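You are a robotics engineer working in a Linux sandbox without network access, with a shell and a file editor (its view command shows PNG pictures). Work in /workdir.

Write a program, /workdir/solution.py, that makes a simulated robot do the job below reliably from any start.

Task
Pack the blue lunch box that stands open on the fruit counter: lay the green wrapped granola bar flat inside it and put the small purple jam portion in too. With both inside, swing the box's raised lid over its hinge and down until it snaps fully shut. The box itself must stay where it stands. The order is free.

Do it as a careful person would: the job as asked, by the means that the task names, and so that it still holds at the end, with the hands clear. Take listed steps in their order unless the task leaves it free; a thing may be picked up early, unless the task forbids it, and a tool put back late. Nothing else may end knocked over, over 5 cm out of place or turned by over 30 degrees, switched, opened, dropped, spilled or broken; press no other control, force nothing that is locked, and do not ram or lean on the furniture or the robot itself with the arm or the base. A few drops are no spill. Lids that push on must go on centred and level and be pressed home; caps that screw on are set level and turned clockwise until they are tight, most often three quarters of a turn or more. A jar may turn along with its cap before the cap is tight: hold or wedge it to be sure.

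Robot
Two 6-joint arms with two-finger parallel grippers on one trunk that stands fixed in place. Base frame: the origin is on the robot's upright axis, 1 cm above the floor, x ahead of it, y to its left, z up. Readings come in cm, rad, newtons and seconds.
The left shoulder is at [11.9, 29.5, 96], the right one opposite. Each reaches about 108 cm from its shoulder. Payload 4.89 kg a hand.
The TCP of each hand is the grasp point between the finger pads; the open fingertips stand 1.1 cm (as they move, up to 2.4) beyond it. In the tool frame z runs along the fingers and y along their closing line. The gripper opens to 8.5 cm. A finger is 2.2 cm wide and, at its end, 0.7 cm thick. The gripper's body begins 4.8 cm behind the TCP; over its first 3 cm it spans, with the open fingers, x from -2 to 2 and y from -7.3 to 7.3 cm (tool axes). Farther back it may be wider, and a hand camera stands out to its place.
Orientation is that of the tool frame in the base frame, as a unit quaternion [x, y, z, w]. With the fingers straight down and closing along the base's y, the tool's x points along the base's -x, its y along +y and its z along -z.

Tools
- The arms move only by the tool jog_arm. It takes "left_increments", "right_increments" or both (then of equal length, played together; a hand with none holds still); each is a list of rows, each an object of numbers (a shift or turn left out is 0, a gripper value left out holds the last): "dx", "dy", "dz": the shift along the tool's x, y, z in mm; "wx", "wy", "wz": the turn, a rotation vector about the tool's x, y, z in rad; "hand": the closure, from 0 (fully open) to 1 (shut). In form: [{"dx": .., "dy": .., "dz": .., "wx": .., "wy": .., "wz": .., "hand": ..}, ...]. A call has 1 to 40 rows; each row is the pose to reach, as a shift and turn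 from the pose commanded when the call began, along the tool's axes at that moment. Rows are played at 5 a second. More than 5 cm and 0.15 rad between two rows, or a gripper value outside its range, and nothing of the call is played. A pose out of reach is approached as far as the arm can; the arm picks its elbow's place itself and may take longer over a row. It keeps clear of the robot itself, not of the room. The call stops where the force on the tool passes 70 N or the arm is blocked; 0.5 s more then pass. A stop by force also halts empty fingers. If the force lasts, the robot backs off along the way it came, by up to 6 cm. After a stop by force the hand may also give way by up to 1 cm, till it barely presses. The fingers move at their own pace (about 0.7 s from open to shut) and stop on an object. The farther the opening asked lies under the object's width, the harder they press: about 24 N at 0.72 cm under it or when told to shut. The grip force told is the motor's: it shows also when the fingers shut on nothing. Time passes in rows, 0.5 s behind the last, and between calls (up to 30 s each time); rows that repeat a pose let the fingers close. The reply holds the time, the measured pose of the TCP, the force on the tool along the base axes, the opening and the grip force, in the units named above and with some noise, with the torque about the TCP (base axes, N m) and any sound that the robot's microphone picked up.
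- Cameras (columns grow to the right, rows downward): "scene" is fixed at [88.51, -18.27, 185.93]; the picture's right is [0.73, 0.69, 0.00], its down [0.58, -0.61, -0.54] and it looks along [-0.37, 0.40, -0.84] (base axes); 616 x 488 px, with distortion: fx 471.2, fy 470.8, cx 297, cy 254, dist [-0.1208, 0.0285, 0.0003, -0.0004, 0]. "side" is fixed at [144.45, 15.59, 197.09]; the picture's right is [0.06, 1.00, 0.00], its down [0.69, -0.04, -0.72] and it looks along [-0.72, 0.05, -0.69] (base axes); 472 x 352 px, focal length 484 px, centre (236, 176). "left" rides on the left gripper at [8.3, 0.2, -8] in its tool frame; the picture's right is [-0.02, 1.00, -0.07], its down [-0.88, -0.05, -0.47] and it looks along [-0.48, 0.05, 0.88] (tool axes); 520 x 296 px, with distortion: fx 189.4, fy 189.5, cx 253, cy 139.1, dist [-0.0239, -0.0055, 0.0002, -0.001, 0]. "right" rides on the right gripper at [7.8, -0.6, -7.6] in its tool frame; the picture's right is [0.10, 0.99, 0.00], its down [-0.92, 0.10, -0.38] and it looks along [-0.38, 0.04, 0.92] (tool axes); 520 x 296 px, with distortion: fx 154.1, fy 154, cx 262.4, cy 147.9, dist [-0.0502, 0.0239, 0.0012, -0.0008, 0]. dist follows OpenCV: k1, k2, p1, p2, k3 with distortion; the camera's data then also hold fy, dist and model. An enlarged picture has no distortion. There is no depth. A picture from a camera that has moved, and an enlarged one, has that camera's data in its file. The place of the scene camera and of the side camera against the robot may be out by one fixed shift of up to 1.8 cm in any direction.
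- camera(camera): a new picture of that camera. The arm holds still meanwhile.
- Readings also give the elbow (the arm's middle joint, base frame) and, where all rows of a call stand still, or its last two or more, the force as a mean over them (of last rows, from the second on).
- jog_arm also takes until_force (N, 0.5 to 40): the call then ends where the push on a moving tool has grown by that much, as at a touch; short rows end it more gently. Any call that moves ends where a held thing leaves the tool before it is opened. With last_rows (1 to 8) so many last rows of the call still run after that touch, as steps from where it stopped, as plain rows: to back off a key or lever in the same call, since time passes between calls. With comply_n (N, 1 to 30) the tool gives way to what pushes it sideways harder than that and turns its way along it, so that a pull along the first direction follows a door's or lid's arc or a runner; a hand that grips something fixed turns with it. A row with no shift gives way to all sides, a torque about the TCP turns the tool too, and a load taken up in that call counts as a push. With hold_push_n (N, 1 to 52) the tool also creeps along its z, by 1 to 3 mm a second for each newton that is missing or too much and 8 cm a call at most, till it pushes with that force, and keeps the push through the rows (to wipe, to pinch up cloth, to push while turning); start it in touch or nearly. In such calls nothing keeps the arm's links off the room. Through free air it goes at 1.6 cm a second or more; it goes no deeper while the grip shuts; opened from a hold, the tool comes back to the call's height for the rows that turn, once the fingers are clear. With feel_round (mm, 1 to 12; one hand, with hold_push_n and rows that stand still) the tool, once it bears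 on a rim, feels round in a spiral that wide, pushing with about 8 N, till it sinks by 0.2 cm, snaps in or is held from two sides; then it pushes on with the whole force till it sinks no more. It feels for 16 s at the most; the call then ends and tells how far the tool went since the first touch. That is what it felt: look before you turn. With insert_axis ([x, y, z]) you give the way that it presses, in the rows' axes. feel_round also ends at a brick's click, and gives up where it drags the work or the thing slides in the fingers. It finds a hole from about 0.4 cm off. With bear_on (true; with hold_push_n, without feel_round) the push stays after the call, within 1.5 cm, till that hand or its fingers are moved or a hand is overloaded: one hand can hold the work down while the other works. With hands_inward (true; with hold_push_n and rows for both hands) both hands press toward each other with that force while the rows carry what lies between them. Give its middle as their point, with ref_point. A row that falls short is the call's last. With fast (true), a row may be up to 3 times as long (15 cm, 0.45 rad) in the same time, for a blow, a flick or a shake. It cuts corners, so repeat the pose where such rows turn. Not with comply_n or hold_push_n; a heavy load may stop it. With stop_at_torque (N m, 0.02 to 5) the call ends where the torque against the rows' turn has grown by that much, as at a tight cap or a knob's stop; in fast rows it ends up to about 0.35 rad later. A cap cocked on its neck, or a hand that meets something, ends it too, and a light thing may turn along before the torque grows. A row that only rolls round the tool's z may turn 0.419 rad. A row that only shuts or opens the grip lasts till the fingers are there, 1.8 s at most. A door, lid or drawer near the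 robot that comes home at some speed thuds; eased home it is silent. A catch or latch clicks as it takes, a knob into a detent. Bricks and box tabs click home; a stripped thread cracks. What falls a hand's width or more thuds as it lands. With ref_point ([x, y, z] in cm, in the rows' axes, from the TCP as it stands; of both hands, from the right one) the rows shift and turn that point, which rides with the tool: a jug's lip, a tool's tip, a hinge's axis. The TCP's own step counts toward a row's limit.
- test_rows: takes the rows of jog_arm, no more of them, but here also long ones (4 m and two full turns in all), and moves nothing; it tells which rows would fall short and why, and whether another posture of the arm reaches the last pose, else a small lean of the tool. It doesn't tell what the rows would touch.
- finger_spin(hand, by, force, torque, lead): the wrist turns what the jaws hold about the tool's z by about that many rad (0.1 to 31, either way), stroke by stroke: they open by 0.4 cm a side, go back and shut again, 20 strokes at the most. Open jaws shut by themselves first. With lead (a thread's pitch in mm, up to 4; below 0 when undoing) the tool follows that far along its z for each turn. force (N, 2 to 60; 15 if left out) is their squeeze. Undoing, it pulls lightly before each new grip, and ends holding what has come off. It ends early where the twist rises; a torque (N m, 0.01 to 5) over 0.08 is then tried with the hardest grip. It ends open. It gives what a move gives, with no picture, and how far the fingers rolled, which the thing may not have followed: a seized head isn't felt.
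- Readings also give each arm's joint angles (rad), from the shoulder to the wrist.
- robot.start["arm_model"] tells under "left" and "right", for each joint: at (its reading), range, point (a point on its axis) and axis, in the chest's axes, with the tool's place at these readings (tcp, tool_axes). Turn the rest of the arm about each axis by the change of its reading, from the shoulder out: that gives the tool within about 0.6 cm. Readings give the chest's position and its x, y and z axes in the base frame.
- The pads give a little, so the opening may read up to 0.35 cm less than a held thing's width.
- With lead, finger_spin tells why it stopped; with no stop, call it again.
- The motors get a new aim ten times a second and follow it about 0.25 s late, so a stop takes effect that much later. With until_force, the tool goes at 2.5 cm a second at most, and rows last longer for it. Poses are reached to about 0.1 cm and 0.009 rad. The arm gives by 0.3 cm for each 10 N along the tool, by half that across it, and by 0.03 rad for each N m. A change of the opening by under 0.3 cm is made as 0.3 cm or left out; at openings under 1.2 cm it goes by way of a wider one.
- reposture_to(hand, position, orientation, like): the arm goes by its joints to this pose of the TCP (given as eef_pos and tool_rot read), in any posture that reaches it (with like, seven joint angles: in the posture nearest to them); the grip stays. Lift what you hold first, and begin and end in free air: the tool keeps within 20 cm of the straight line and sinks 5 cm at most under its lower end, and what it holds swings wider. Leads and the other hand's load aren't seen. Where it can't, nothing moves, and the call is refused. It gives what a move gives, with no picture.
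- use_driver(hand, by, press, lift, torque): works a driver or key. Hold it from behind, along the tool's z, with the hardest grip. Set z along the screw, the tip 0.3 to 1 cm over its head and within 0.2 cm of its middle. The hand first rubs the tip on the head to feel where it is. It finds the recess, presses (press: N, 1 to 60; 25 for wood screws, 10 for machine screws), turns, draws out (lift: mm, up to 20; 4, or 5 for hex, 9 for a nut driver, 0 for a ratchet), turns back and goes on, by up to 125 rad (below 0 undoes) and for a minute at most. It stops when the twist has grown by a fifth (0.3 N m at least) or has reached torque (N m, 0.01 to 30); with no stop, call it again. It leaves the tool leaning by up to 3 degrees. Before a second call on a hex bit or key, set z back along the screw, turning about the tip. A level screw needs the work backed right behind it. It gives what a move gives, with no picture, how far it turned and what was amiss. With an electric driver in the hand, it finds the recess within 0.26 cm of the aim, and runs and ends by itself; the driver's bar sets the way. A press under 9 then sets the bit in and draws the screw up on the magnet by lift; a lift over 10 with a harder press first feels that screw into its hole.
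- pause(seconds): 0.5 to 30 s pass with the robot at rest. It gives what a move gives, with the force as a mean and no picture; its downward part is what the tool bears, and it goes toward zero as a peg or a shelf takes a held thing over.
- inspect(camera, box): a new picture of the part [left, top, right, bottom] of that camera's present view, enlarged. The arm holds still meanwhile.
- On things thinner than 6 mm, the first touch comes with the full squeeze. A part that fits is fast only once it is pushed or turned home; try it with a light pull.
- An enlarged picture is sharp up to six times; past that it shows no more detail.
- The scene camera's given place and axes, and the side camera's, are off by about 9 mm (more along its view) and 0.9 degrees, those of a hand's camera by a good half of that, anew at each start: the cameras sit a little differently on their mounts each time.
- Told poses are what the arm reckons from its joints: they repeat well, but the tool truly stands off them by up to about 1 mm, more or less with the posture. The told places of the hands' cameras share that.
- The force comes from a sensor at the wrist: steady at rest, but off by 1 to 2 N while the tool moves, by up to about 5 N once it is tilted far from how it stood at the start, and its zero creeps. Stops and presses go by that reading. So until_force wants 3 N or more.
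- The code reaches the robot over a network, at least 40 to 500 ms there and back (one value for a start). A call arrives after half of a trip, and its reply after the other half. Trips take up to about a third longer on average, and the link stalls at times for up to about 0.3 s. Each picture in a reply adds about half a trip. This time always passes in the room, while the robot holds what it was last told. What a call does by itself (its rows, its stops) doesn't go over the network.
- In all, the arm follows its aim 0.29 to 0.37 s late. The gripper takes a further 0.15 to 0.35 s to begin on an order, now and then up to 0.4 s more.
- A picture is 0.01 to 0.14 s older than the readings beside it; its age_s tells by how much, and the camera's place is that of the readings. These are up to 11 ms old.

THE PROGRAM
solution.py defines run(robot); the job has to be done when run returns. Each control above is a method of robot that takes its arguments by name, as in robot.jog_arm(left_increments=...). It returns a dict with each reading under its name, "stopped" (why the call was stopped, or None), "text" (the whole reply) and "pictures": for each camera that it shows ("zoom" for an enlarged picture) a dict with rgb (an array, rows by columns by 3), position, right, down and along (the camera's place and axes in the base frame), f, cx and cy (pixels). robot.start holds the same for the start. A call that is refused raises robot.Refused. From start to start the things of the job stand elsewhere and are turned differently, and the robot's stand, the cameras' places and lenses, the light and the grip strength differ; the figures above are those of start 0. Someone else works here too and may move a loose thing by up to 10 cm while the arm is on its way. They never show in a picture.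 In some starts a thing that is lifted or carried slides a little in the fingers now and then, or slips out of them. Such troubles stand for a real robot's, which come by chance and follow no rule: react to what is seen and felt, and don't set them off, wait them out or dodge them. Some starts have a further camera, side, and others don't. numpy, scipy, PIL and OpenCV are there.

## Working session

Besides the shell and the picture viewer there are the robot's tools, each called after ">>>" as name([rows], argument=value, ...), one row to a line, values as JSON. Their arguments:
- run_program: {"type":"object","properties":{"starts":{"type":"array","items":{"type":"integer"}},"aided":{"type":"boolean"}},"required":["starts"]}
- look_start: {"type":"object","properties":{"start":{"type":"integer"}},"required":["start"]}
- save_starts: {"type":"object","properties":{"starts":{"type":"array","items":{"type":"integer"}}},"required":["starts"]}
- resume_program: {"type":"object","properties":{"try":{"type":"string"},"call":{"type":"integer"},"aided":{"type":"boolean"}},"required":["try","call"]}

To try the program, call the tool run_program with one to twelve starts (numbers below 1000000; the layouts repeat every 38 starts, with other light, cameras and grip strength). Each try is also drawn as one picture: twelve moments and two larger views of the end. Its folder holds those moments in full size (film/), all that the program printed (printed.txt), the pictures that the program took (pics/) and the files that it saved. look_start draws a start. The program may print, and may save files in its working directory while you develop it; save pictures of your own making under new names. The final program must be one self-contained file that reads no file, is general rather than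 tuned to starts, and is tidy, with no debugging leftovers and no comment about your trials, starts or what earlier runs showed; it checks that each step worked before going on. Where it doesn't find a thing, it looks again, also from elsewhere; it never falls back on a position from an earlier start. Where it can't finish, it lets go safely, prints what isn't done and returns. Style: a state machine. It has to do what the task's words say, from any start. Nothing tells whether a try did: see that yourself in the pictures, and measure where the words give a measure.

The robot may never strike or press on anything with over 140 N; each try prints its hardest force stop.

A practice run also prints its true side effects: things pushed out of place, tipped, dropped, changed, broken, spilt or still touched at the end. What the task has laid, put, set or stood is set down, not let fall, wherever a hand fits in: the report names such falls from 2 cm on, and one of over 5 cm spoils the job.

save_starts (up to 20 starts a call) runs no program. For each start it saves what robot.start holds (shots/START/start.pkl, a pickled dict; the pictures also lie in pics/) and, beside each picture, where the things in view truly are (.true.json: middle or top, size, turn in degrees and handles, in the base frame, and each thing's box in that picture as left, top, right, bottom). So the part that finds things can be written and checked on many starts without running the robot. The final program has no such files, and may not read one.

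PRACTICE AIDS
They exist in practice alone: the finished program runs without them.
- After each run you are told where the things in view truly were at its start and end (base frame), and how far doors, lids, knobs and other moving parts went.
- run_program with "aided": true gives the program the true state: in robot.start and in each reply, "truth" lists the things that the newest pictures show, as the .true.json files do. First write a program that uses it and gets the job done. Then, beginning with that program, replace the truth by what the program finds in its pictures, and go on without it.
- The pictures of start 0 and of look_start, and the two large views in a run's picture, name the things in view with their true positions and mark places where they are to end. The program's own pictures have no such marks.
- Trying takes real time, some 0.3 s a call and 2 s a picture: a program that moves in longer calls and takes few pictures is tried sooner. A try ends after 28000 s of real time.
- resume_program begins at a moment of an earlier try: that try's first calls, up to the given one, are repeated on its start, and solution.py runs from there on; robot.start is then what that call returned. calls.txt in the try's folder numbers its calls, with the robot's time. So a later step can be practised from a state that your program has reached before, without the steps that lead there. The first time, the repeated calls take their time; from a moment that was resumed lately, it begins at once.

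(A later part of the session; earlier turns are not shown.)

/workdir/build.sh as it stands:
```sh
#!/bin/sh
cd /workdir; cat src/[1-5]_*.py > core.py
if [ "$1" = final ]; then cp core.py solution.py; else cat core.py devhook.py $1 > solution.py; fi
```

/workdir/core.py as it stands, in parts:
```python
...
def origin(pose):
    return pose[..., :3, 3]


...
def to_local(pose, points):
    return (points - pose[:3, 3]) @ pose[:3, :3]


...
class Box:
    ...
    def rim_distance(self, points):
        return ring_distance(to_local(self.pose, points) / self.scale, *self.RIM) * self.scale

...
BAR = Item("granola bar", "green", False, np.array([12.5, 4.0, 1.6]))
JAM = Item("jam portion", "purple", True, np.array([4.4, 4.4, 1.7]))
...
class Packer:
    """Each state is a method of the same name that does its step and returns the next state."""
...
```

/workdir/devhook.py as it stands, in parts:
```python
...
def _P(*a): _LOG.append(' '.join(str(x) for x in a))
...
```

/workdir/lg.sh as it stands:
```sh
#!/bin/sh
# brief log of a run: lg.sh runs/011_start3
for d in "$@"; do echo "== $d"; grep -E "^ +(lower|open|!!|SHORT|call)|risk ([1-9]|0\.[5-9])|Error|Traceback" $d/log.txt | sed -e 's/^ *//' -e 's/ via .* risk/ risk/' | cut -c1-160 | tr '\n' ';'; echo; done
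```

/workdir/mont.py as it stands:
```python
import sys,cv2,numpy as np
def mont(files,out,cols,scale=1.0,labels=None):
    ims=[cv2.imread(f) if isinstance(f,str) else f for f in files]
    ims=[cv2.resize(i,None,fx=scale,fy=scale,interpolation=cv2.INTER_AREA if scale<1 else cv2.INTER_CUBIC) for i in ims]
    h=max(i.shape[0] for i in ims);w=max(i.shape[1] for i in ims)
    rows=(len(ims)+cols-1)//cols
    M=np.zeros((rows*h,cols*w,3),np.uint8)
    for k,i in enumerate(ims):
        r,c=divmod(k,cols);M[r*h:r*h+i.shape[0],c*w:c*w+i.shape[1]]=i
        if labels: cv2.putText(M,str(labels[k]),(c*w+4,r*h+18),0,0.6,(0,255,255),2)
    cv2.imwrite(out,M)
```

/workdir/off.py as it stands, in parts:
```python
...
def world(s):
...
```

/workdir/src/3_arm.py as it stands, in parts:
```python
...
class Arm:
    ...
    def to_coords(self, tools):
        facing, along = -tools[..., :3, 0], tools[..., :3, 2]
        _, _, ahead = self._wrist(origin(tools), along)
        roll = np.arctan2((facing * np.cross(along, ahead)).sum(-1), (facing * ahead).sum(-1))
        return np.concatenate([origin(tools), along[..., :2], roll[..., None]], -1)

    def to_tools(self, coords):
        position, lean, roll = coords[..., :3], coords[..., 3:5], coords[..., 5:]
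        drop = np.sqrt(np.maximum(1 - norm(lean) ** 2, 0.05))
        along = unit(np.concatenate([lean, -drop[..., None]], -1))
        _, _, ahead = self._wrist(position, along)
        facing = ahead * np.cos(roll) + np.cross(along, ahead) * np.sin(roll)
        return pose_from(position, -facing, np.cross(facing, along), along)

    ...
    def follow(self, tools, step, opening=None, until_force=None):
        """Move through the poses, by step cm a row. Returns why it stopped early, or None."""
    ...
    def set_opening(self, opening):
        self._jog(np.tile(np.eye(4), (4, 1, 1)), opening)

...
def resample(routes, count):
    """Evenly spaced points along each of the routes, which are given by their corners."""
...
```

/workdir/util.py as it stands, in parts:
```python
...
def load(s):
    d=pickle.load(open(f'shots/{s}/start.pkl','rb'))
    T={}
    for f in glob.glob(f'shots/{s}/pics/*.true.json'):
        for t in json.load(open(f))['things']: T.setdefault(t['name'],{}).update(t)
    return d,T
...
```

```bash
cd /workdir && grep -v "fit 2 box" runs/011_start3/log.txt | cut -c1-175 | awk '!/fit 2/ || !(p++%4)' | sed -n 5,62p; python3 - <<'EOF'
import pickle
L=pickle.load(open('/workdir/runs/011_start3/log.pkl','rb'))
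for i in list(range(42,48))+list(range(58,65))+list(range(76,82)):
    n,kw,r=L[i]
    if n=='jog_arm': print(i,len(kw['right_increments']),r['clock'],r['right_eef_pos'],r['right_contact_force'],r['right_grip_width'],r['right_grasp_force'],r['stopped'])
EOF
```

```text
CHOOSE t=58 call 38 cpu 9
APPROACH t=58 call 38 cpu 9
   route right [ 86.  -39.3 101.2] lean 24 roll 79 via [ 51. -35. 115.] [ 74. -38. 103.] risk 1.37
   fit 1 gra [ 86.63 -42.15  93.72] yaw 99.3 tilt 0.0 size [11.56  3.7 ] share 1.00 | true [86.6, -42.3, 93.6] -81.0 [11.7, 3.7] 0
GRIP t=74 call 41 cpu 10
   lower -0.45 w 5.25 sq 0.2
   open 3.25 -> 3.6 8.6
   call 46 ['stopped in row 7 (right hand): the held thing left the tool; the commanded pose is now the measured one']
   open 4.50 -> 4.47 0.1
LOCATE t=91 call 48 cpu 10
   route right [ 82.8 -35.1 105.3] lean 14 roll -122 via [ 80. -40. 101.] [ 80. -35. 107.] risk 1.61
   route right [ 80.8 -40.1 104.2] lean 14 roll -94 via [ 83. -36. 105.] [ 82. -38. 105.] risk 0.05
   fit 2 gra [ 86.58 -42.22  93.74] yaw -80.5 tilt 0.5 size [11.61  3.71] share 1.00 | true [86.7, -42.3, 93.6] -81.0 [11.7, 3.7] 0
CHOOSE t=106 call 54 cpu 11
APPROACH t=106 call 54 cpu 11
   route right [ 86.1 -39.4 101.2] lean 24 roll 79 via [ 77. -37. 104.] [ 78. -39. 103.] risk 1.46
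   fit 1 gra [ 86.73 -42.18  93.72] yaw 99.4 tilt 0.0 size [11.62  3.72] share 1.00 | true [86.7, -42.3, 93.6] -81.0 [11.7, 3.7] 0
GRIP t=114 call 57 cpu 12
   lower -0.47 w 5.28 sq 0.2
   open 3.27 -> 3.6 7.4
CARRY t=128 call 62 cpu 12
   route right [ 77.4   8.3 101.6] lean 24 roll -83 via [ 80. -33.  98.] [ 76. -11. 104.] risk 1.01
   call 63 ['stopped in row 7 (right hand): the held thing left the tool; the commanded pose is now the measured one']
   open 4.52 -> 4.55 0.2
LOCATE t=135 call 66 cpu 13
   route right [ 83.8 -30.  107. ] lean 0 roll -61 via [ 81. -32. 103.] [ 82. -31. 105.] risk 0.00
   route right [ 84.6 -27.7 104.4] lean 14 roll -116 via [ 83. -29. 107.] [ 83. -28. 106.] risk 0.01
   fit 2 gra [ 83.52 -37.76  93.82] yaw -65.6 tilt 0.6 size [11.59  3.71] share 1.00 | true [83.5, -37.9, 93.6] -66.0 [11.7, 3.7] 0
CHOOSE t=145 call 72 cpu 13
APPROACH t=145 call 72 cpu 13
   route right [ 83.4 -37.4 101.1] lean 12 roll 62 via [ 81. -32. 103.] [ 82. -35. 101.] risk 0.01
   fit 1 gra [ 83.6  -37.77  93.72] yaw 114.3 tilt 0.0 size [11.63  3.72] share 1.00 | true [83.5, -37.9, 93.6] -66.0 [11.7, 3.7] 0
GRIP t=154 call 75 cpu 14
   lower -0.45 w 5.25 sq 0.3
   open 3.27 -> 3.6 8.2
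CARRY t=168 call 80 cpu 14
   route right [ 76.3  10.5 101.5] lean 12 roll -73 via [ 70. -14.  99.] [ 69.  -2. 102.] risk 0.12
   call 81 ['stopped in row 18 (right hand): the held thing left the tool; the commanded pose is now the measured one']
   open 4.52 -> 4.55 0.1
LOCATE t=176 call 84 cpu 15
   route right [ 71.   -9.6 105. ] lean 14 roll -40 via [ 70. -11. 103.] [ 71. -10. 104.] risk 0.00
   route right [ 71.4  -8.7 105.3] lean 14 roll -68 via [ 71.  -9. 105.] [ 71.  -9. 105.] risk 0.00
   route right [ 77.4 -14.6 104. ] lean 14 roll -74 via [ 73. -11. 105.] [ 75. -13. 104.] risk 0.00
   fit 2 gra [ 71.24 -16.89  93.68] yaw 29.4 tilt 0.3 size [11.65  3.73] share 1.00 | true [71.3, -17.0, 93.6] 29.0 [11.7, 3.7] 0
CHOOSE t=187 call 93 cpu 15
APPROACH t=187 call 93 cpu 15
   route right [ 71.6 -16.7 101.1] lean 12 roll -18 via [ 75. -15. 103.] [ 74. -16. 102.] risk 0.00
   fit 1 gra [ 71.29 -16.85  93.72] yaw 29.3 tilt 0.0 size [11.62  3.72] share 1.00 | true [71.3, -17.0, 93.6] 29.0 [11.7, 3.7] 0
GRIP t=192 call 96 cpu 15
   lower -0.47 w 5.25 sq 0.3
   open 3.27 -> 3.6 8.1
CARRY t=205 call 101 cpu 15
   route right [ 76.3  10.5 101.5] lean 12 roll 107 via [73. -6. 98.] [ 69.   1. 102.] risk 0.12
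   fit 1 gra [76.26 10.9  99.48] yaw -82.2 tilt 0.6 size [11.62  3.72] share 1.00 | true [76.2, 10.9, 99.7] -82.0 [11.7, 3.7] 0
   fit 1 box [75.13 13.12 92.92] yaw -64.2 k 1.056 lid 105.3 share 0.54 | true [75.2, 13.1, 93.2] -64.0 [19.1, 11.5] 0
SET_DOWN t=212 call 104 cpu 16
   lower -0.31 w 3.6 sq 8.1
   open 4.52 -> 4.52 0.0
42 13 78.1 [86.23, -39.38, 96.59] [0.1, 0.0, 0.0] 5.19 0.0 None
43 19 81.5 [86.16, -39.32, 95.15] [-0.3, 0.2, 0.9] 5.25 0.2 stopped in row 14 (right hand): the force on the tool changed by as much as was asked; the commanded pose now lies on the row's line, as far along as the tool got
44 4 83.1 [86.15, -39.33, 95.58] [-0.2, 0.1, -1.2] 5.25 0.0 None
45 4 85.4 [86.13, -39.34, 95.58] [0.1, -0.6, -0.4] 3.6 8.6 None
46 7 87.3 [86.21, -39.38, 98.53] [-0.2, -0.4, -1.4] 3.28 0.0 stopped in row 7 (right hand): the held thing left the tool; the commanded pose is now the measured one
47 4 89.3 [86.21, -39.38, 98.52] [0.2, -0.6, -1.3] 4.47 0.1 None
58 13 118.3 [86.33, -39.41, 96.58] [0.0, -0.1, -0.5] 5.28 0.0 None
59 19 121.8 [86.31, -39.39, 95.13] [-0.1, -0.1, 0.1] 5.28 0.2 stopped in row 14 (right hand): the force on the tool changed by as much as was asked; the commanded pose now lies on the row's line, as far along as the tool got
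60 4 123.4 [86.32, -39.41, 95.54] [0.3, -0.4, -0.6] 5.28 0.1 None
61 4 125.4 [86.31, -39.38, 95.56] [-0.3, -0.4, -0.2] 3.6 7.4 None
62 7 127.6 [86.3, -39.36, 98.5] [0.0, -0.3, -1.5] 3.6 7.8 None
63 30 130.3 [79.5, -32.26, 98.41] [-0.3, -0.6, -0.6] 3.25 0.0 stopped in row 7 (right hand): the held thing left the tool; the commanded pose is now the measured one
76 13 158.1 [83.43, -37.4, 96.55] [-0.2, -0.1, -0.2] 5.25 0.0 None
77 19 161.6 [83.48, -37.44, 95.08] [-0.8, -0.2, 0.5] 5.25 0.3 stopped in row 14 (right hand): the force on the tool changed by as much as was asked; the commanded pose now lies on the row's line, as far along as the tool got
78 4 163.3 [83.48, -37.41, 95.45] [-0.4, -0.3, -0.2] 5.25 0.0 None
79 4 165.5 [83.48, -37.41, 95.45] [-0.2, -0.4, -0.4] 3.6 8.2 None
80 7 167.7 [83.48, -37.42, 98.47] [-0.8, -0.1, -1.4] 3.6 7.4 None
81 32 172.4 [69.99, -11.03, 99.52] [0.1, -0.6, -0.3] 3.28 0.0 stopped in row 18 (right hand): the held thing left the tool; the commanded pose is now the measured one
```

View /workdir/runs/011_start3/film.png

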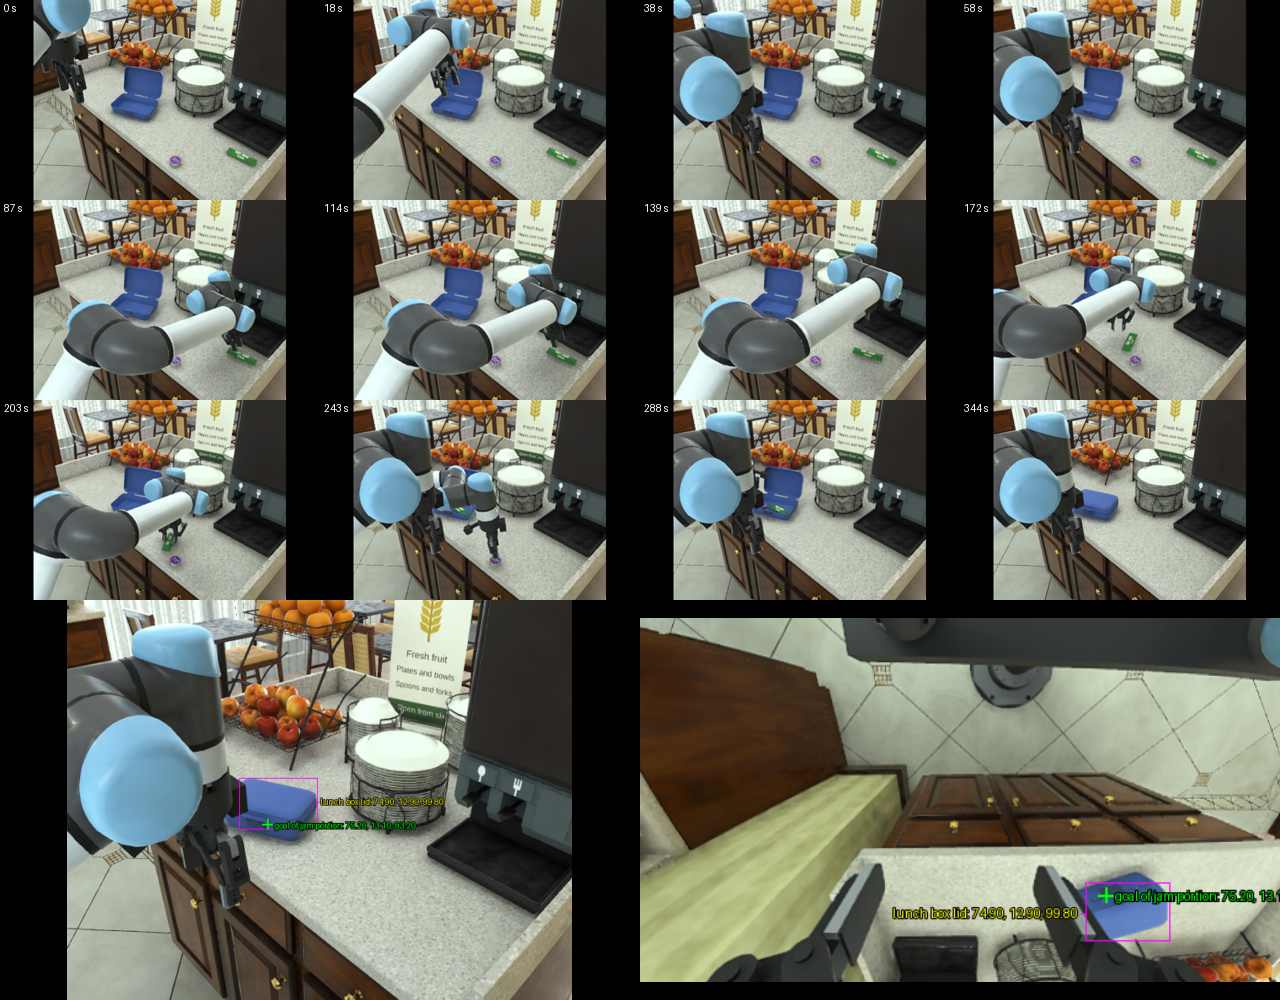

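>>> run_program(starts=[3,41], aided=true)

```text
start 3: the program ran to its end; ended at 276 s after 125 calls; force stops 0; side effects: none; picture: runs/012_start3/film.png
truly, at the start (base frame, cm): granola bar middle [86.6, -42.3, 93.6], turned -81.0 degrees; lunch box top [75.2, 13.1, 93.2], turned -64.0 degrees; jam portion middle [64.9, -26.9, 93.7], turned -99.0 degrees; lunch box lid middle [85.7, 18.2, 104.3], turned to 105.0 degrees (shut 0.0, open 105.0)
truly, at the end (base frame, cm): granola bar middle [76.8, 10.9, 94.0], turned 104.0 degrees; lunch box top [75.2, 13.1, 93.2], turned -64.0 degrees; jam portion middle [72.0, 19.1, 94.2], turned -145.0 degrees; lunch box lid middle [74.9, 12.9, 99.8], turned to -0.0 degrees (shut 0.0, open 105.0)
truly, parts that move: lunch box lid turns from 0 (shut) to 105 (open) degrees: 105 at the start, -0 to 105 on the way, -0 at the end; fork lever slides from 0 (shut) to 18 (open) mm: -0 at the start, -0 to -0 on the way, -0 at the end; spoon lever slides from 0 (shut) to 18 (open) mm: -0 at the start, -0 to -0 on the way, -0 at the end; cutlery drawer slides from 0 (shut) to 360 (open) mm: 0 at the start, 0 to 0 on the way, 0 at the end; bowl drawer slides from 0 (shut) to 360 (open) mm: 0 at the start, 0 to 0 on the way, 0 at the end; fruit drawer slides from 0 (shut) to 360 (open) mm: 0 at the start, 0 to 0 on the way, 0 at the end
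Done: the bar and the jam are in the box, and its lid is snapped shut.
SUR CHO APP GRI CAR SET LOC CHO APP GRI CAR LOC CHO APP GRI CAR SET LOC CHO SWI CHE PRE

start 41: the program ran to its end; ended at 299 s after 120 calls; force stops 0; side effects: none; picture: runs/012_start41/film.png
truly, at the start (base frame, cm): granola bar middle [86.6, -42.3, 93.6], turned -81.0 degrees; lunch box top [75.2, 13.1, 93.2], turned -64.0 degrees; jam portion middle [64.9, -26.9, 93.7], turned -99.0 degrees; lunch box lid middle [85.7, 18.2, 104.3], turned to 105.0 degrees (shut 0.0, open 105.0); lunch box middle [75.2, 13.1, 95.1], turned -64.0 degrees
truly, at the end (base frame, cm): granola bar middle [76.8, 10.6, 94.0], turned 98.0 degrees; lunch box top [75.2, 13.1, 93.2], turned -64.0 degrees; jam portion middle [71.1, 15.3, 94.2], turned -82.0 degrees; lunch box lid middle [74.9, 12.9, 99.8], turned to -0.0 degrees (shut 0.0, open 105.0)
truly, parts that move: lunch box lid turns from 0 (shut) to 105 (open) degrees: 105 at the start, -0 to 105 on the way, -0 at the end; fork lever slides from 0 (shut) to 18 (open) mm: -0 at the start, -0 to -0 on the way, -0 at the end; spoon lever slides from 0 (shut) to 18 (open) mm: -0 at the start, -0 to -0 on the way, -0 at the end; cutlery drawer slides from 0 (shut) to 360 (open) mm: 0 at the start, 0 to 0 on the way, 0 at the end; bowl drawer slides from 0 (shut) to 360 (open) mm: 0 at the start, 0 to 0 on the way, 0 at the end
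Done: the bar and the jam are in the box, and its lid is snapped shut.
SUR CHO APP GRI CAR SET LOC CHO APP LOC CHO APP GRI CAR SET LOC CHO SWI CHE PRE
```

```bash
cd /workdir; ./lg.sh runs/012_*
```

```text
== runs/012_start3
route right [ 86.  -39.3 101.2] lean 24 roll 79 risk 1.29;lower -0.43 w 5.25 sq 0.0;open 3.26 -> 3.6 8.5;route right [ 77.4   8.3 101.6] lean 24 roll -83 risk 0.98;lower -0.17 w 3.6 sq 8.5;open 4.51 -> 4.52 0.2;lower -0.51 w 6.12 sq 0.0;open 3.72 -> 4.29 12.9;call 70 ['stopped in row 12 (left hand): the held thing left the tool; the commanded pose is now the measured one'];open 5.27 -> 5.31 0.1;lower -0.52 w 6.03 sq 0.2;open 3.78 -> 4.32 12.4;lower 0.05 w 4.29 sq 11.7;open 5.33 -> 5.37 0.0;open 0.00 -> 0.0 20.8;lower 0.39 w 0.0 sq 16.9;call 120 ['heard: click'];lower -0.11 w 0.0 sq 16.8;SHORT 0.26 0.008 left [ 36.1  39.9 124.2] lean 0 roll 22 for left [ 36.  40. 124.] lean 0 roll 23 [-0.389, -0.466, 0.0, 1.658, 1.182, 1.574, -0.387];
== runs/012_start41
route right [ 86.4 -41.5 101. ] lean 24 roll 77 risk 1.99;lower -0.26 w 5.24 sq 0.3;open 3.31 -> 3.6 7.2;route right [ 76.8  10.2 101.4] lean 24 roll -75 risk 1.01;SHORT 0.26 0.003 right [ 76.6  10.2 101.2] lean 24 roll -75 for right [ 76.8  10.2 101.4] lean 24 roll -75 [0.374, 0.904, 0.0, 0.667, 1.672, 1.166, -1.311];lower -0.2 w 3.6 sq 7.1;open 4.56 -> 4.56 0.0;lower -0.35 w 6.04 sq 0.4;open 3.84 -> 4.32 10.5;SHORT 0.29 0.002 right [ 70.7  15.2 101.4] lean 12 roll 7 for right [ 70.9  15.2 101.2] lean 12 roll 7 [0.576, 0.833, 0.0, 0.782, 1.824, 1.597, 0.124];lower 0.11 w 4.2 sq 7.7;open 5.39 -> 5.35 0.1;open 0.00 -> 0.0 23.3;lower 0.56 w 0.0 sq 21.9;call 115 ['heard: click'];lower 0.09 w 0.0 sq 21.7;SHORT 0.33 0.011 left [ 35.8  39.7 124. ] lean 1 roll 22 for left [ 36.  40. 124.] lean 0 roll 23 [-0.387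, -0.487, 0.0, 1.677, 1.199, 1.573, -0.386];
```

```bash
cd /workdir && cat > t_rim.py <<'EOF'
def _tamper(p,spy):
    rng=np.random.default_rng(int(abs(sum(spy.start['left_eef_pos'])*100))+SEED); done=set(); mv=Packer.move
    def move(self,arm,tools,step=4.0,opening=None,until_force=None):
        if arm.load and arm.load.name not in done and arm.load.name in WHICH:
            path=arm.to_tools(resample(arm.to_coords(np.array([arm.tool,*tools]))[None],300)[0])
            d=self.world.box.rim_distance(origin(path@arm.load.pose))
            want=rng.uniform(-1.8,1.5) if arm.load.is_round else rng.uniform(-3.5,3)
            if d.min()<want:
                done.add(arm.load.name); i=int(np.argmax(d<want)); w=arm.opening
                arm.follow(path[np.linspace(0,i,6).astype(int)[1:]],step); arm.set_opening(w+1.6); arm.set_opening(w-.3)
                v=spy.inspect(camera=arm.name,box=[0,0,*arm.lens['rgb'].shape[1::-1]]); t=spy.T[arm.load.name]
                _P('   !! DROP',arm.load.name[:3],'at %.1f ->'%want,to_local(self.world.box.pose,np.array(t['centre'])).round(1),'tilt',t.get('tilt')); return
        return mv(self,arm,tools,step,opening,until_force)
    Packer.move=move
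SEED=0; WHICH=(BAR.name,JAM.name)
EOF
./build.sh t_rim.py; sed -i 's/|SHORT|/|SHORT (0\\.[5-9]|[1-9])|/; s/(lower|open|/(lower|/' lg.sh; sed -i "s#| cut -c1-160#-e 's/ w .*//' -e 's/stopped in row.*left the tool.*/SLIP/' | cut -c1-160#" lg.sh; cat lg.sh
```

```text
#!/bin/sh
# brief log of a run: lg.sh runs/011_start3
for d in "$@"; do echo "== $d"; grep -E "^ +(lower|!!|SHORT (0\.[5-9]|[1-9])|call)|risk ([1-9]|0\.[5-9])|Error|Traceback" $d/log.txt | sed -e 's/^ *//' -e 's/ via .* risk/ risk/' -e 's/ w .*//' -e 's/stopped in row.*left the tool.*/SLIP/' | cut -c1-160 | tr '\n' ';'; echo; done
```

>>> run_program(starts=[1,5,6,7,10,12], aided=true)

```text
start 1: the program ran to its end; ended at 284 s after 159 calls; force stops 0; side effects: left jam was dropped, not set down; jam portion was let fall 8 cm into its place; picture: runs/013_start1/film.png
truly, at the start (base frame, cm): granola bar middle [77.6, 4.6, 95.0], turned -173.0 degrees; lunch box top [68.9, 41.7, 94.6], turned 150.0 degrees; jam portion middle [71.7, 19.4, 95.0], turned -15.0 degrees; lunch box lid middle [63.1, 31.7, 105.6], turned to 105.0 degrees (shut 0.0, open 105.0)
truly, at the end (base frame, cm): granola bar middle [67.9, 42.7, 95.4], turned 167.0 degrees; lunch box top [68.9, 41.7, 94.6], turned 150.0 degrees; jam portion middle [78.7, 33.3, 95.0], turned -134.0 degrees; lunch box lid middle [63.0, 31.7, 105.6], turned to 105.0 degrees (shut 0.0, open 105.0); lunch box middle [68.9, 41.7, 96.4], turned 150.0 degrees
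truly, parts that move: lunch box lid turns from 0 (shut) to 105 (open) degrees: 105 at the start, 105 to 105 on the way, 105 at the end; spoon lever slides from 0 (shut) to 18 (open) mm: -0 at the start, -0 to -0 on the way, -0 at the end; bowl drawer slides from 0 (shut) to 360 (open) mm: 0 at the start, 0 to 0 on the way, 0 at the end; cutlery drawer slides from 0 (shut) to 360 (open) mm: 0 at the start, 0 to 0 on the way, 0 at the end; fruit drawer slides from 0 (shut) to 360 (open) mm: 0 at the start, 0 to 0 on the way, 0 at the end; fork lever slides from 0 (shut) to 18 (open) mm: -0 at the start, -0 to -0 on the way, -0 at the end
Stopping: the jam portion is nowhere to be seen on the counter.
Not done: the jam portion isn't in the box; the lid isn't shut.
SUR CHO APP LOC CHO APP GRI CAR LOC CHO APP GRI CAR SET LOC CHO APP GRI CAR LOC

start 5: the program ran to its end; ended at 366 s after 193 calls; force stops 0; side effects: lunch box was pushed out of place; lunch box was dropped, not set down; left jam was dropped, not set down; jam portion was let fall 6 cm into its place; picture: runs/013_start5/film.png
truly, at the start (base frame, cm): granola bar middle [68.1, -12.2, 95.0], turned 17.0 degrees; lunch box top [75.2, 25.0, 94.7], turned -63.0 degrees; jam portion middle [74.3, 6.7, 95.1], turned 160.0 degrees; lunch box lid middle [85.2, 30.0, 105.3], turned to 105.0 degrees (shut 0.0, open 105.0)
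truly, at the end (base frame, cm): granola bar middle [74.8, 23.4, 95.0], turned -46.0 degrees; jam portion middle [75.5, 11.8, 95.1], turned -161.0 degrees; lunch box lid middle [-53.6, 57.8, 7.8], turned to 2.6 degrees (shut 0.0, open 105.0)
truly, parts that move: lunch box lid turns from 0 (shut) to 105 (open) degrees: 105 at the start, 2.6 to 105 on the way, 2.6 at the end; spoon lever slides from 0 (shut) to 18 (open) mm: -0 at the start, -0 to -0 on the way, -0 at the end; cutlery drawer slides from 0 (shut) to 360 (open) mm: 0 at the start, 0 to 0 on the way, 0 at the end; fork lever slides from 0 (shut) to 18 (open) mm: -0 at the start, -0 to -0 on the way, -0 at the end; bowl drawer slides from 0 (shut) to 360 (open) mm: 0 at the start, 0 to 0 on the way, 0 at the end; fruit drawer slides from 0 (shut) to 360 (open) mm: 0 at the start, 0 to 0 on the way, 0 at the end
Trying again: the fingers met something above the granola bar's foot.
Stopping: the jam portion is nowhere to be seen on the counter.
Not done: the jam portion isn't in the box; the lid isn't shut.
SUR CHO APP GRI CAR LOC CHO APP GRI LOC CHO APP GRI CAR SET LOC CHO APP GRI CAR SET LOC CHO APP GRI CAR LOC

start 6: the program ran to its end; ended at 266 s after 126 calls; force stops 0; side effects: granola bar was let fall 3 cm into its place; picture: runs/013_start6/film.png
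truly, at the start (base frame, cm): granola bar middle [72.6, -12.7, 95.3], turned 98.0 degrees; lunch box top [76.0, 22.9, 94.8], turned -9.0 degrees; jam portion middle [87.4, 7.4, 95.2], turned 149.0 degrees; lunch box lid middle [77.7, 33.2, 104.7], turned to 105.0 degrees (shut 0.0, open 105.0)
truly, at the end (base frame, cm): granola bar middle [76.5, 20.6, 95.6], turned 175.0 degrees; lunch box top [76.0, 22.9, 94.8], turned -9.0 degrees; jam portion middle [75.2, 25.8, 95.6], turned 106.0 degrees; lunch box lid middle [76.0, 22.7, 100.7], turned to -0.0 degrees (shut 0.0, open 105.0)
truly, parts that move: lunch box lid turns from 0 (shut) to 105 (open) degrees: 105 at the start, -0 to 105 on the way, -0 at the end; cutlery drawer slides from 0 (shut) to 360 (open) mm: 0 at the start, 0 to 0 on the way, 0 at the end; bowl drawer slides from 0 (shut) to 360 (open) mm: 0 at the start, 0 to 0 on the way, 0 at the end; fruit drawer slides from 0 (shut) to 360 (open) mm: 0 at the start, 0 to 0 on the way, 0 at the end
Done: the bar and the jam are in the box, and its lid is snapped shut.
SUR CHO APP GRI CAR LOC CHO APP GRI CAR LOC CHO APP GRI CAR SET LOC CHO SWI CHE PRE

start 7: the program ran to its end; ended at 319 s after 166 calls; force stops 0; side effects: none; picture: runs/013_start7/film.png
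truly, at the start (base frame, cm): granola bar middle [74.7, -36.8, 93.7], turned -128.0 degrees; lunch box top [76.5, 32.1, 93.3], turned -94.0 degrees; jam portion middle [85.0, -6.3, 93.7], turned -89.0 degrees; lunch box lid middle [87.9, 31.3, 104.1], turned to 105.0 degrees (shut 0.0, open 105.0)
truly, at the end (base frame, cm): granola bar middle [75.7, 30.0, 94.1], turned 104.0 degrees; lunch box top [76.5, 32.1, 93.3], turned -94.0 degrees; jam portion middle [88.8, 1.1, 94.6], turned 137.0 degrees; lunch box lid middle [87.9, 31.3, 104.1], turned to 105.0 degrees (shut 0.0, open 105.0)
truly, parts that move: lunch box lid turns from 0 (shut) to 105 (open) degrees: 105 at the start, 105 to 105 on the way, 105 at the end; spoon lever slides from 0 (shut) to 18 (open) mm: -0 at the start, -0 to -0 on the way, -0 at the end; fork lever slides from 0 (shut) to 18 (open) mm: -0 at the start, -0 to -0 on the way, -0 at the end; cutlery drawer slides from 0 (shut) to 360 (open) mm: 0 at the start, 0 to 0 on the way, 0 at the end; bowl drawer slides from 0 (shut) to 360 (open) mm: 0 at the start, 0 to 0 on the way, 0 at the end; fruit drawer slides from 0 (shut) to 360 (open) mm: 0 at the start, 0 to 0 on the way, 0 at the end
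Stopping: the jam portion is nowhere to be seen on the counter.
Not done: the jam portion isn't in the box; the lid isn't shut.
SUR CHO APP GRI CAR LOC CHO APP LOC CHO APP GRI CAR SET LOC CHO APP GRI CAR LOC

start 10: the program ran to its end; ended at 363 s after 158 calls; force stops 0; side effects: jam portion was let fall 4 cm into its place; picture: runs/013_start10/film.png
truly, at the start (base frame, cm): granola bar middle [78.7, -20.7, 93.6], turned 46.0 degrees; lunch box top [69.6, 39.7, 93.1], turned 68.0 degrees; jam portion middle [74.3, 14.6, 93.5], turned -52.0 degrees; lunch box lid middle [59.0, 44.0, 103.9], turned to 105.0 degrees (shut 0.0, open 105.0)
truly, at the end (base frame, cm): granola bar middle [72.4, 40.9, 94.0], turned 50.0 degrees; lunch box top [69.6, 39.7, 93.1], turned 68.0 degrees; jam portion middle [79.4, 25.8, 93.5], turned -24.0 degrees; lunch box lid middle [59.0, 44.0, 103.9], turned to 105.0 degrees (shut 0.0, open 105.0)
truly, parts that move: lunch box lid turns from 0 (shut) to 105 (open) degrees: 105 at the start, 105 to 105 on the way, 105 at the end; spoon lever slides from 0 (shut) to 18 (open) mm: -0 at the start, -0 to -0 on the way, -0 at the end; fork lever slides from 0 (shut) to 18 (open) mm: -0 at the start, -0 to -0 on the way, -0 at the end; cutlery drawer slides from 0 (shut) to 360 (open) mm: 0 at the start, 0 to 0 on the way, 0 at the end; bowl drawer slides from 0 (shut) to 360 (open) mm: 0 at the start, 0 to 0 on the way, 0 at the end; fruit drawer slides from 0 (shut) to 360 (open) mm: 0 at the start, 0 to 0 on the way, 0 at the end
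Stopping: the jam portion is nowhere to be seen on the counter.
Not done: the jam portion isn't in the box; the lid isn't shut.
SUR CHO APP GRI CAR SET LOC CHO APP GRI CAR SET LOC CHO APP GRI CAR LOC

start 12: the program ran to its end; ended at 365 s after 158 calls; force stops 0; side effects: jam portion was let fall 4 cm into its place; picture: runs/013_start12/film.png
truly, at the start (base frame, cm): granola bar middle [85.2, -42.3, 94.2], turned -110.0 degrees; lunch box top [78.3, 20.3, 93.9], turned 82.0 degrees; jam portion middle [66.9, -32.2, 94.3], turned 75.0 degrees; lunch box lid middle [66.8, 21.9, 104.9], turned to 105.0 degrees (shut 0.0, open 105.0)
truly, at the end (base frame, cm): granola bar middle [78.4, 18.1, 94.6], turned -116.0 degrees; lunch box top [78.3, 20.3, 93.9], turned 82.0 degrees; jam portion middle [77.0, 13.6, 96.2], turned -156.0 degrees; lunch box lid middle [78.5, 20.2, 100.4], turned to -0.0 degrees (shut 0.0, open 105.0)
truly, parts that move: lunch box lid turns from 0 (shut) to 105 (open) degrees: 105 at the start, -0 to 105 on the way, -0 at the end; fork lever slides from 0 (shut) to 18 (open) mm: -0 at the start, -0 to -0 on the way, -0 at the end; spoon lever slides from 0 (shut) to 18 (open) mm: -0 at the start, -0 to -0 on the way, -0 at the end; cutlery drawer slides from 0 (shut) to 360 (open) mm: 0 at the start, 0 to 0 on the way, 0 at the end; bowl drawer slides from 0 (shut) to 360 (open) mm: 0 at the start, 0 to 0 on the way, 0 at the end
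Done: the bar and the jam are in the box, and its lid is snapped shut.
SUR CHO APP LOC CHO APP GRI CAR SET LOC CHO APP GRI CAR LOC CHO APP GRI CAR SET LOC CHO APP GRI CAR LOC CHO SWI CHE PRE
```

```bash
cd /workdir; ./lg.sh runs/013_*
```

```text
== runs/013_start1
lower -0.32;!! DROP gra at 2.6 -> [-15.1   0.8   3.5] tilt 25;lower None;lower 0.11;call 94 ['the left forearm leant on something, up to 19 N'];lower -0.16;call 95 ['the left forearm leant on something, up to 13 N'];!! DROP jam at 0.6 -> [-12.8   2.2   0.9] tilt 180;!! Failure('the jam portion is nowhere to be seen on the counter');
== runs/013_start10
lower -0.44;lower -0.34;lower -0.63;!! DROP gra at -0.4 -> [-6.1 -2.6  3.6] tilt 22;call 77 ['SLIP;lower 1.41;lower -0.62;!! DROP jam at 0.8 -> [ -9.1 -14.3   0.7] tilt 180;!! Failure('the jam portion is nowhere to be seen on the counter');
== runs/013_start12
route right [ 84.5 -43.  101.8] lean 24 roll -72 risk 2.61;route right [ 83.3 -35.6 105. ] lean 14 roll -91 risk 2.37;route right [ 85.7 -33.2 101.5] lean 0 roll -74 risk 0.91;lower -0.5;route right [ 72.9  -6.9 101.5] lean 0 roll -73 risk 0.69;lower -0.22;lower -0.43;!! DROP gra at 2.4 -> [-14.4  -0.4   3.6] tilt 26;lower None;lower -0.09;lower -0.47;!! DROP jam at 0.4 -> [-6.9  0.3  2.7] tilt 0;lower 0.53;call 153 ['heard: click'];lower -0.0;
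== runs/013_start5
lower -0.27;call 47 ['SLIP;!! DROP gra at 1.0 -> [11.9 -6.4  0.9] tilt 0;lower 2.66;!! Setback("the fingers met something above the granola bar's foot");lower 0.25;lower 0.04;call 94 ['heard: thud'];lower -0.52;lower -0.61;lower -0.28;!! DROP jam at -1.5 -> [12.1 -5.5  1. ] tilt 180;route left [ 87.6  26.1 107.9] lean 0 roll 88 risk 1.09;route left [ 72.   20.6 106.3] lean 14 roll -6 risk 1.10;!! Failure('the jam portion is nowhere to be seen on the counter');
== runs/013_start6
lower -0.36;!! DROP gra at -1.4 -> [ 0.8 -2.1  1.2] tilt 0;lower -0.4;!! DROP jam at 0.0 -> [ 17.1 -17.5   0.8] tilt 0;lower -0.38;lower -0.07;lower 0.44;call 121 ['heard: click'];lower -0.05;
== runs/013_start7
lower -0.28;call 47 ['SLIP;!! DROP gra at 2.6 -> [28.5 -1.7  0.7] tilt 0;lower -0.47;lower -0.15;lower -0.52;!! DROP jam at 0.9 -> [30.1 14.5  1.6] tilt 69;route left [ 88.1  27.2 106.9] lean 0 roll 119 risk 1.47;route left [ 68.9  27.2 105.4] lean 14 roll 53 risk 1.36;!! Failure('the jam portion is nowhere to be seen on the counter');
```

```bash
cd /workdir && cat > lv.py <<'EOF'
import pickle,sys,glob,numpy as np,cv2
from mont import mont
def L(run): return pickle.load(open(glob.glob(f'/workdir/runs/{run}')[0]+'/log.pkl','rb'))
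def pics(run,a,b): return [(i,r['pictures']['zoom']['rgb'][...,::-1]) for i,(n,k,r) in enumerate(L(run)) if n=='inspect' and a<=i<=b]
if __name__=='__main__':
    P=[]
    for s in sys.argv[1:]:
        run,a,b=s.split(':'); P+=[(run[9:]+':'+str(i),p) for i,p in pics(run,int(a),int(b))]
    mont([p for _,p in P],'v/a.png',3,1,[i for i,_ in P]); print(len(P))
EOF
grep -v "box \[" runs/013_start5/log.txt | cut -c1-170 | sed -n 12,62p; grep -A8 -E "APPROACH t=.* call 9[01]" runs/013_start1/log.txt | cut -c1-170; python3 lv.py 013_start1:92:112 013_start5:55:92
```

```text
CARRY t=83 call 46 cpu 9
   route left [ 75.5  23.  102.5] lean 0 roll 41 via [ 72.   3. 100.] [ 74.   9. 102.] risk 0.00
   call 47 ['stopped in row 16 (left hand): the held thing left the tool; the commanded pose is now the measured one']
   open 5.44 -> 5.4 0.1
   open 3.54 -> 3.53 0.0
   !! DROP gra at 1.0 -> [11.9 -6.4  0.9] tilt 0
   open 4.80 -> 4.81 0.1
LOCATE t=94 call 52 cpu 9
   route left [ 79.4  13.5 107.7] lean 0 roll -11 via [ 76.  13. 104.] [ 78.  13. 106.] risk 0.00
   route left [ 79.7  11.  108.3] lean 14 roll -77 via [ 79.  13. 108.] [ 80.  12. 108.] risk 0.00
   fit 2 gra [74.5  11.61 94.82] yaw -28.2 tilt 0.8 size [12.54  4.01] share 1.00 | true [74.6, 11.5, 95.0] -28.0 [12.6, 4.0] 0
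   fit 2 gra [74.5  11.61 94.82] yaw 151.8 tilt 0.8 size [12.54  4.01] share 1.00 | true [74.6, 11.5, 95.0] -28.0 [12.6, 4.0] 0
   fit 2 gra [74.51 11.6  94.83] yaw 151.9 tilt 0.8 size [12.53  4.01] share 1.00 | true [74.6, 11.5, 95.0] -28.0 [12.6, 4.0] 0
   fit 2 gra [74.49 11.61 94.84] yaw 151.7 tilt 1.0 size [12.53  4.01] share 1.00 | true [74.6, 11.5, 95.0] -28.0 [12.6, 4.0] 0
CHOOSE t=102 call 58 cpu 10
APPROACH t=102 call 58 cpu 10
   route left [ 72.7  12.6 102.1] lean 0 roll 15 via [ 77.  12. 106.] [ 75.  12. 104.] risk 0.00
   fit 1 gra [74.54 11.66 94.94] yaw -28.2 tilt 0.0 size [12.48  3.99] share 1.00 | true [74.6, 11.5, 95.0] -28.0 [12.6, 4.0] 0
GRIP t=108 call 61 cpu 10
   lower 2.66 w 4.81 sq 0.1
   !! Setback("the fingers met something above the granola bar's foot")
LOCATE t=113 call 63 cpu 10
   route left [ 76.   10.9 108.4] lean 14 roll 49 via [ 74.  12. 104.] [ 75.  11. 106.] risk 0.00
   route left [ 74.6  10.1 108.4] lean 14 roll 110 via [ 76.  11. 108.] [ 75.  10. 108.] risk 0.00
   fit 2 gra [74.63 11.54 94.82] yaw -28.3 tilt 1.2 size [12.52  4.01] share 1.00 | true [74.6, 11.5, 95.0] -28.0 [12.6, 4.0] 0
   fit 2 gra [74.63 11.54 94.82] yaw 151.7 tilt 1.2 size [12.52  4.01] share 1.00 | true [74.6, 11.5, 95.0] -28.0 [12.6, 4.0] 0
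   fit 2 gra [74.65 11.56 94.89] yaw 151.6 tilt 1.0 size [12.5  4. ] share 1.00 | true [74.6, 11.5, 95.0] -28.0 [12.6, 4.0] 0
   fit 2 gra [74.62 11.58 94.91] yaw 152.0 tilt 1.3 size [12.46  3.99] share 1.00 | true [74.6, 11.5, 95.0] -28.0 [12.6, 4.0] 0
CHOOSE t=120 call 69 cpu 11
APPROACH t=120 call 69 cpu 11
   route left [ 72.6  12.7 102.3] lean 12 roll 16 via [ 74.  11. 106.] [ 73.  12. 104.] risk 0.00
   fit 1 gra [74.5  11.65 94.94] yaw 151.8 tilt 0.0 size [12.45  3.98] share 1.00 | true [74.6, 11.5, 95.0] -28.0 [12.6, 4.0] 0
GRIP t=127 call 72 cpu 11
   lower 0.25 w 4.83 sq 0.1
   open 3.53 -> 4.12 12.1
CARRY t=143 call 77 cpu 11
   route left [ 73.9  28.1 102.7] lean 12 roll 48 via [ 73.  18. 103.] [ 73.  25. 102.] risk 0.00
   fit 1 gra [ 75.21  26.76 100.74] yaw -44.9 tilt 2.3 size [12.45  3.98] share 0.73 | true [75.5, 26.4, 100.5] -41.0 [12.6, 4.0] 2
SET_DOWN t=148 call 82 cpu 12
   lower 0.04 w 4.07 sq 11.1
   open 4.78 -> 4.83 0.1
LOCATE t=160 call 86 cpu 12
   route left [ 76.5  21.7 108.1] lean 0 roll 84 via [ 75.  26. 104.] [ 76.  24. 106.] risk 0.02
   route left [ 36.  40. 124.] lean 0 roll 23 via [ 63.  28. 113.] [ 50.  34. 119.] risk 0.00
   route left [ 68.9  28.2 106.1] lean 14 roll -116 via [ 47.  36. 118.] [ 58.  32. 112.] risk 0.00
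   call 94 ['heard: thud']
   route left [ 73.9  29.6 105.3] lean 14 roll -147 via [ 71.  29. 106.] [ 72.  29. 106.] risk 0.00
   fit 2 gra [73.11 23.48 94.83] yaw -26.9 tilt 0.4 size [12.53  4.01] share 1.00 | true [73.1, 23.6, 95.0] -27.0 [12.6, 4.0] 0
   fit 2 gra [73.11 23.48 94.83] yaw 153.1 tilt 0.4 size [12.53  4.01] share 1.00 | true [73.1, 23.6, 95.0] -27.0 [12.6, 4.0] 0
   fit 2 gra [73.14 23.47 94.87] yaw 153.1 tilt 1.1 size [12.5  4. ] share 1.00 | true [73.1, 23.6, 95.0] -27.0 [12.6, 4.0] 0
   fit 2 gra [73.09 23.49 94.86] yaw 153.2 tilt 0.7 size [12.52  4.01] share 1.00 | true [73.1, 23.6, 95.0] -27.0 [12.6, 4.0] 0
17
```

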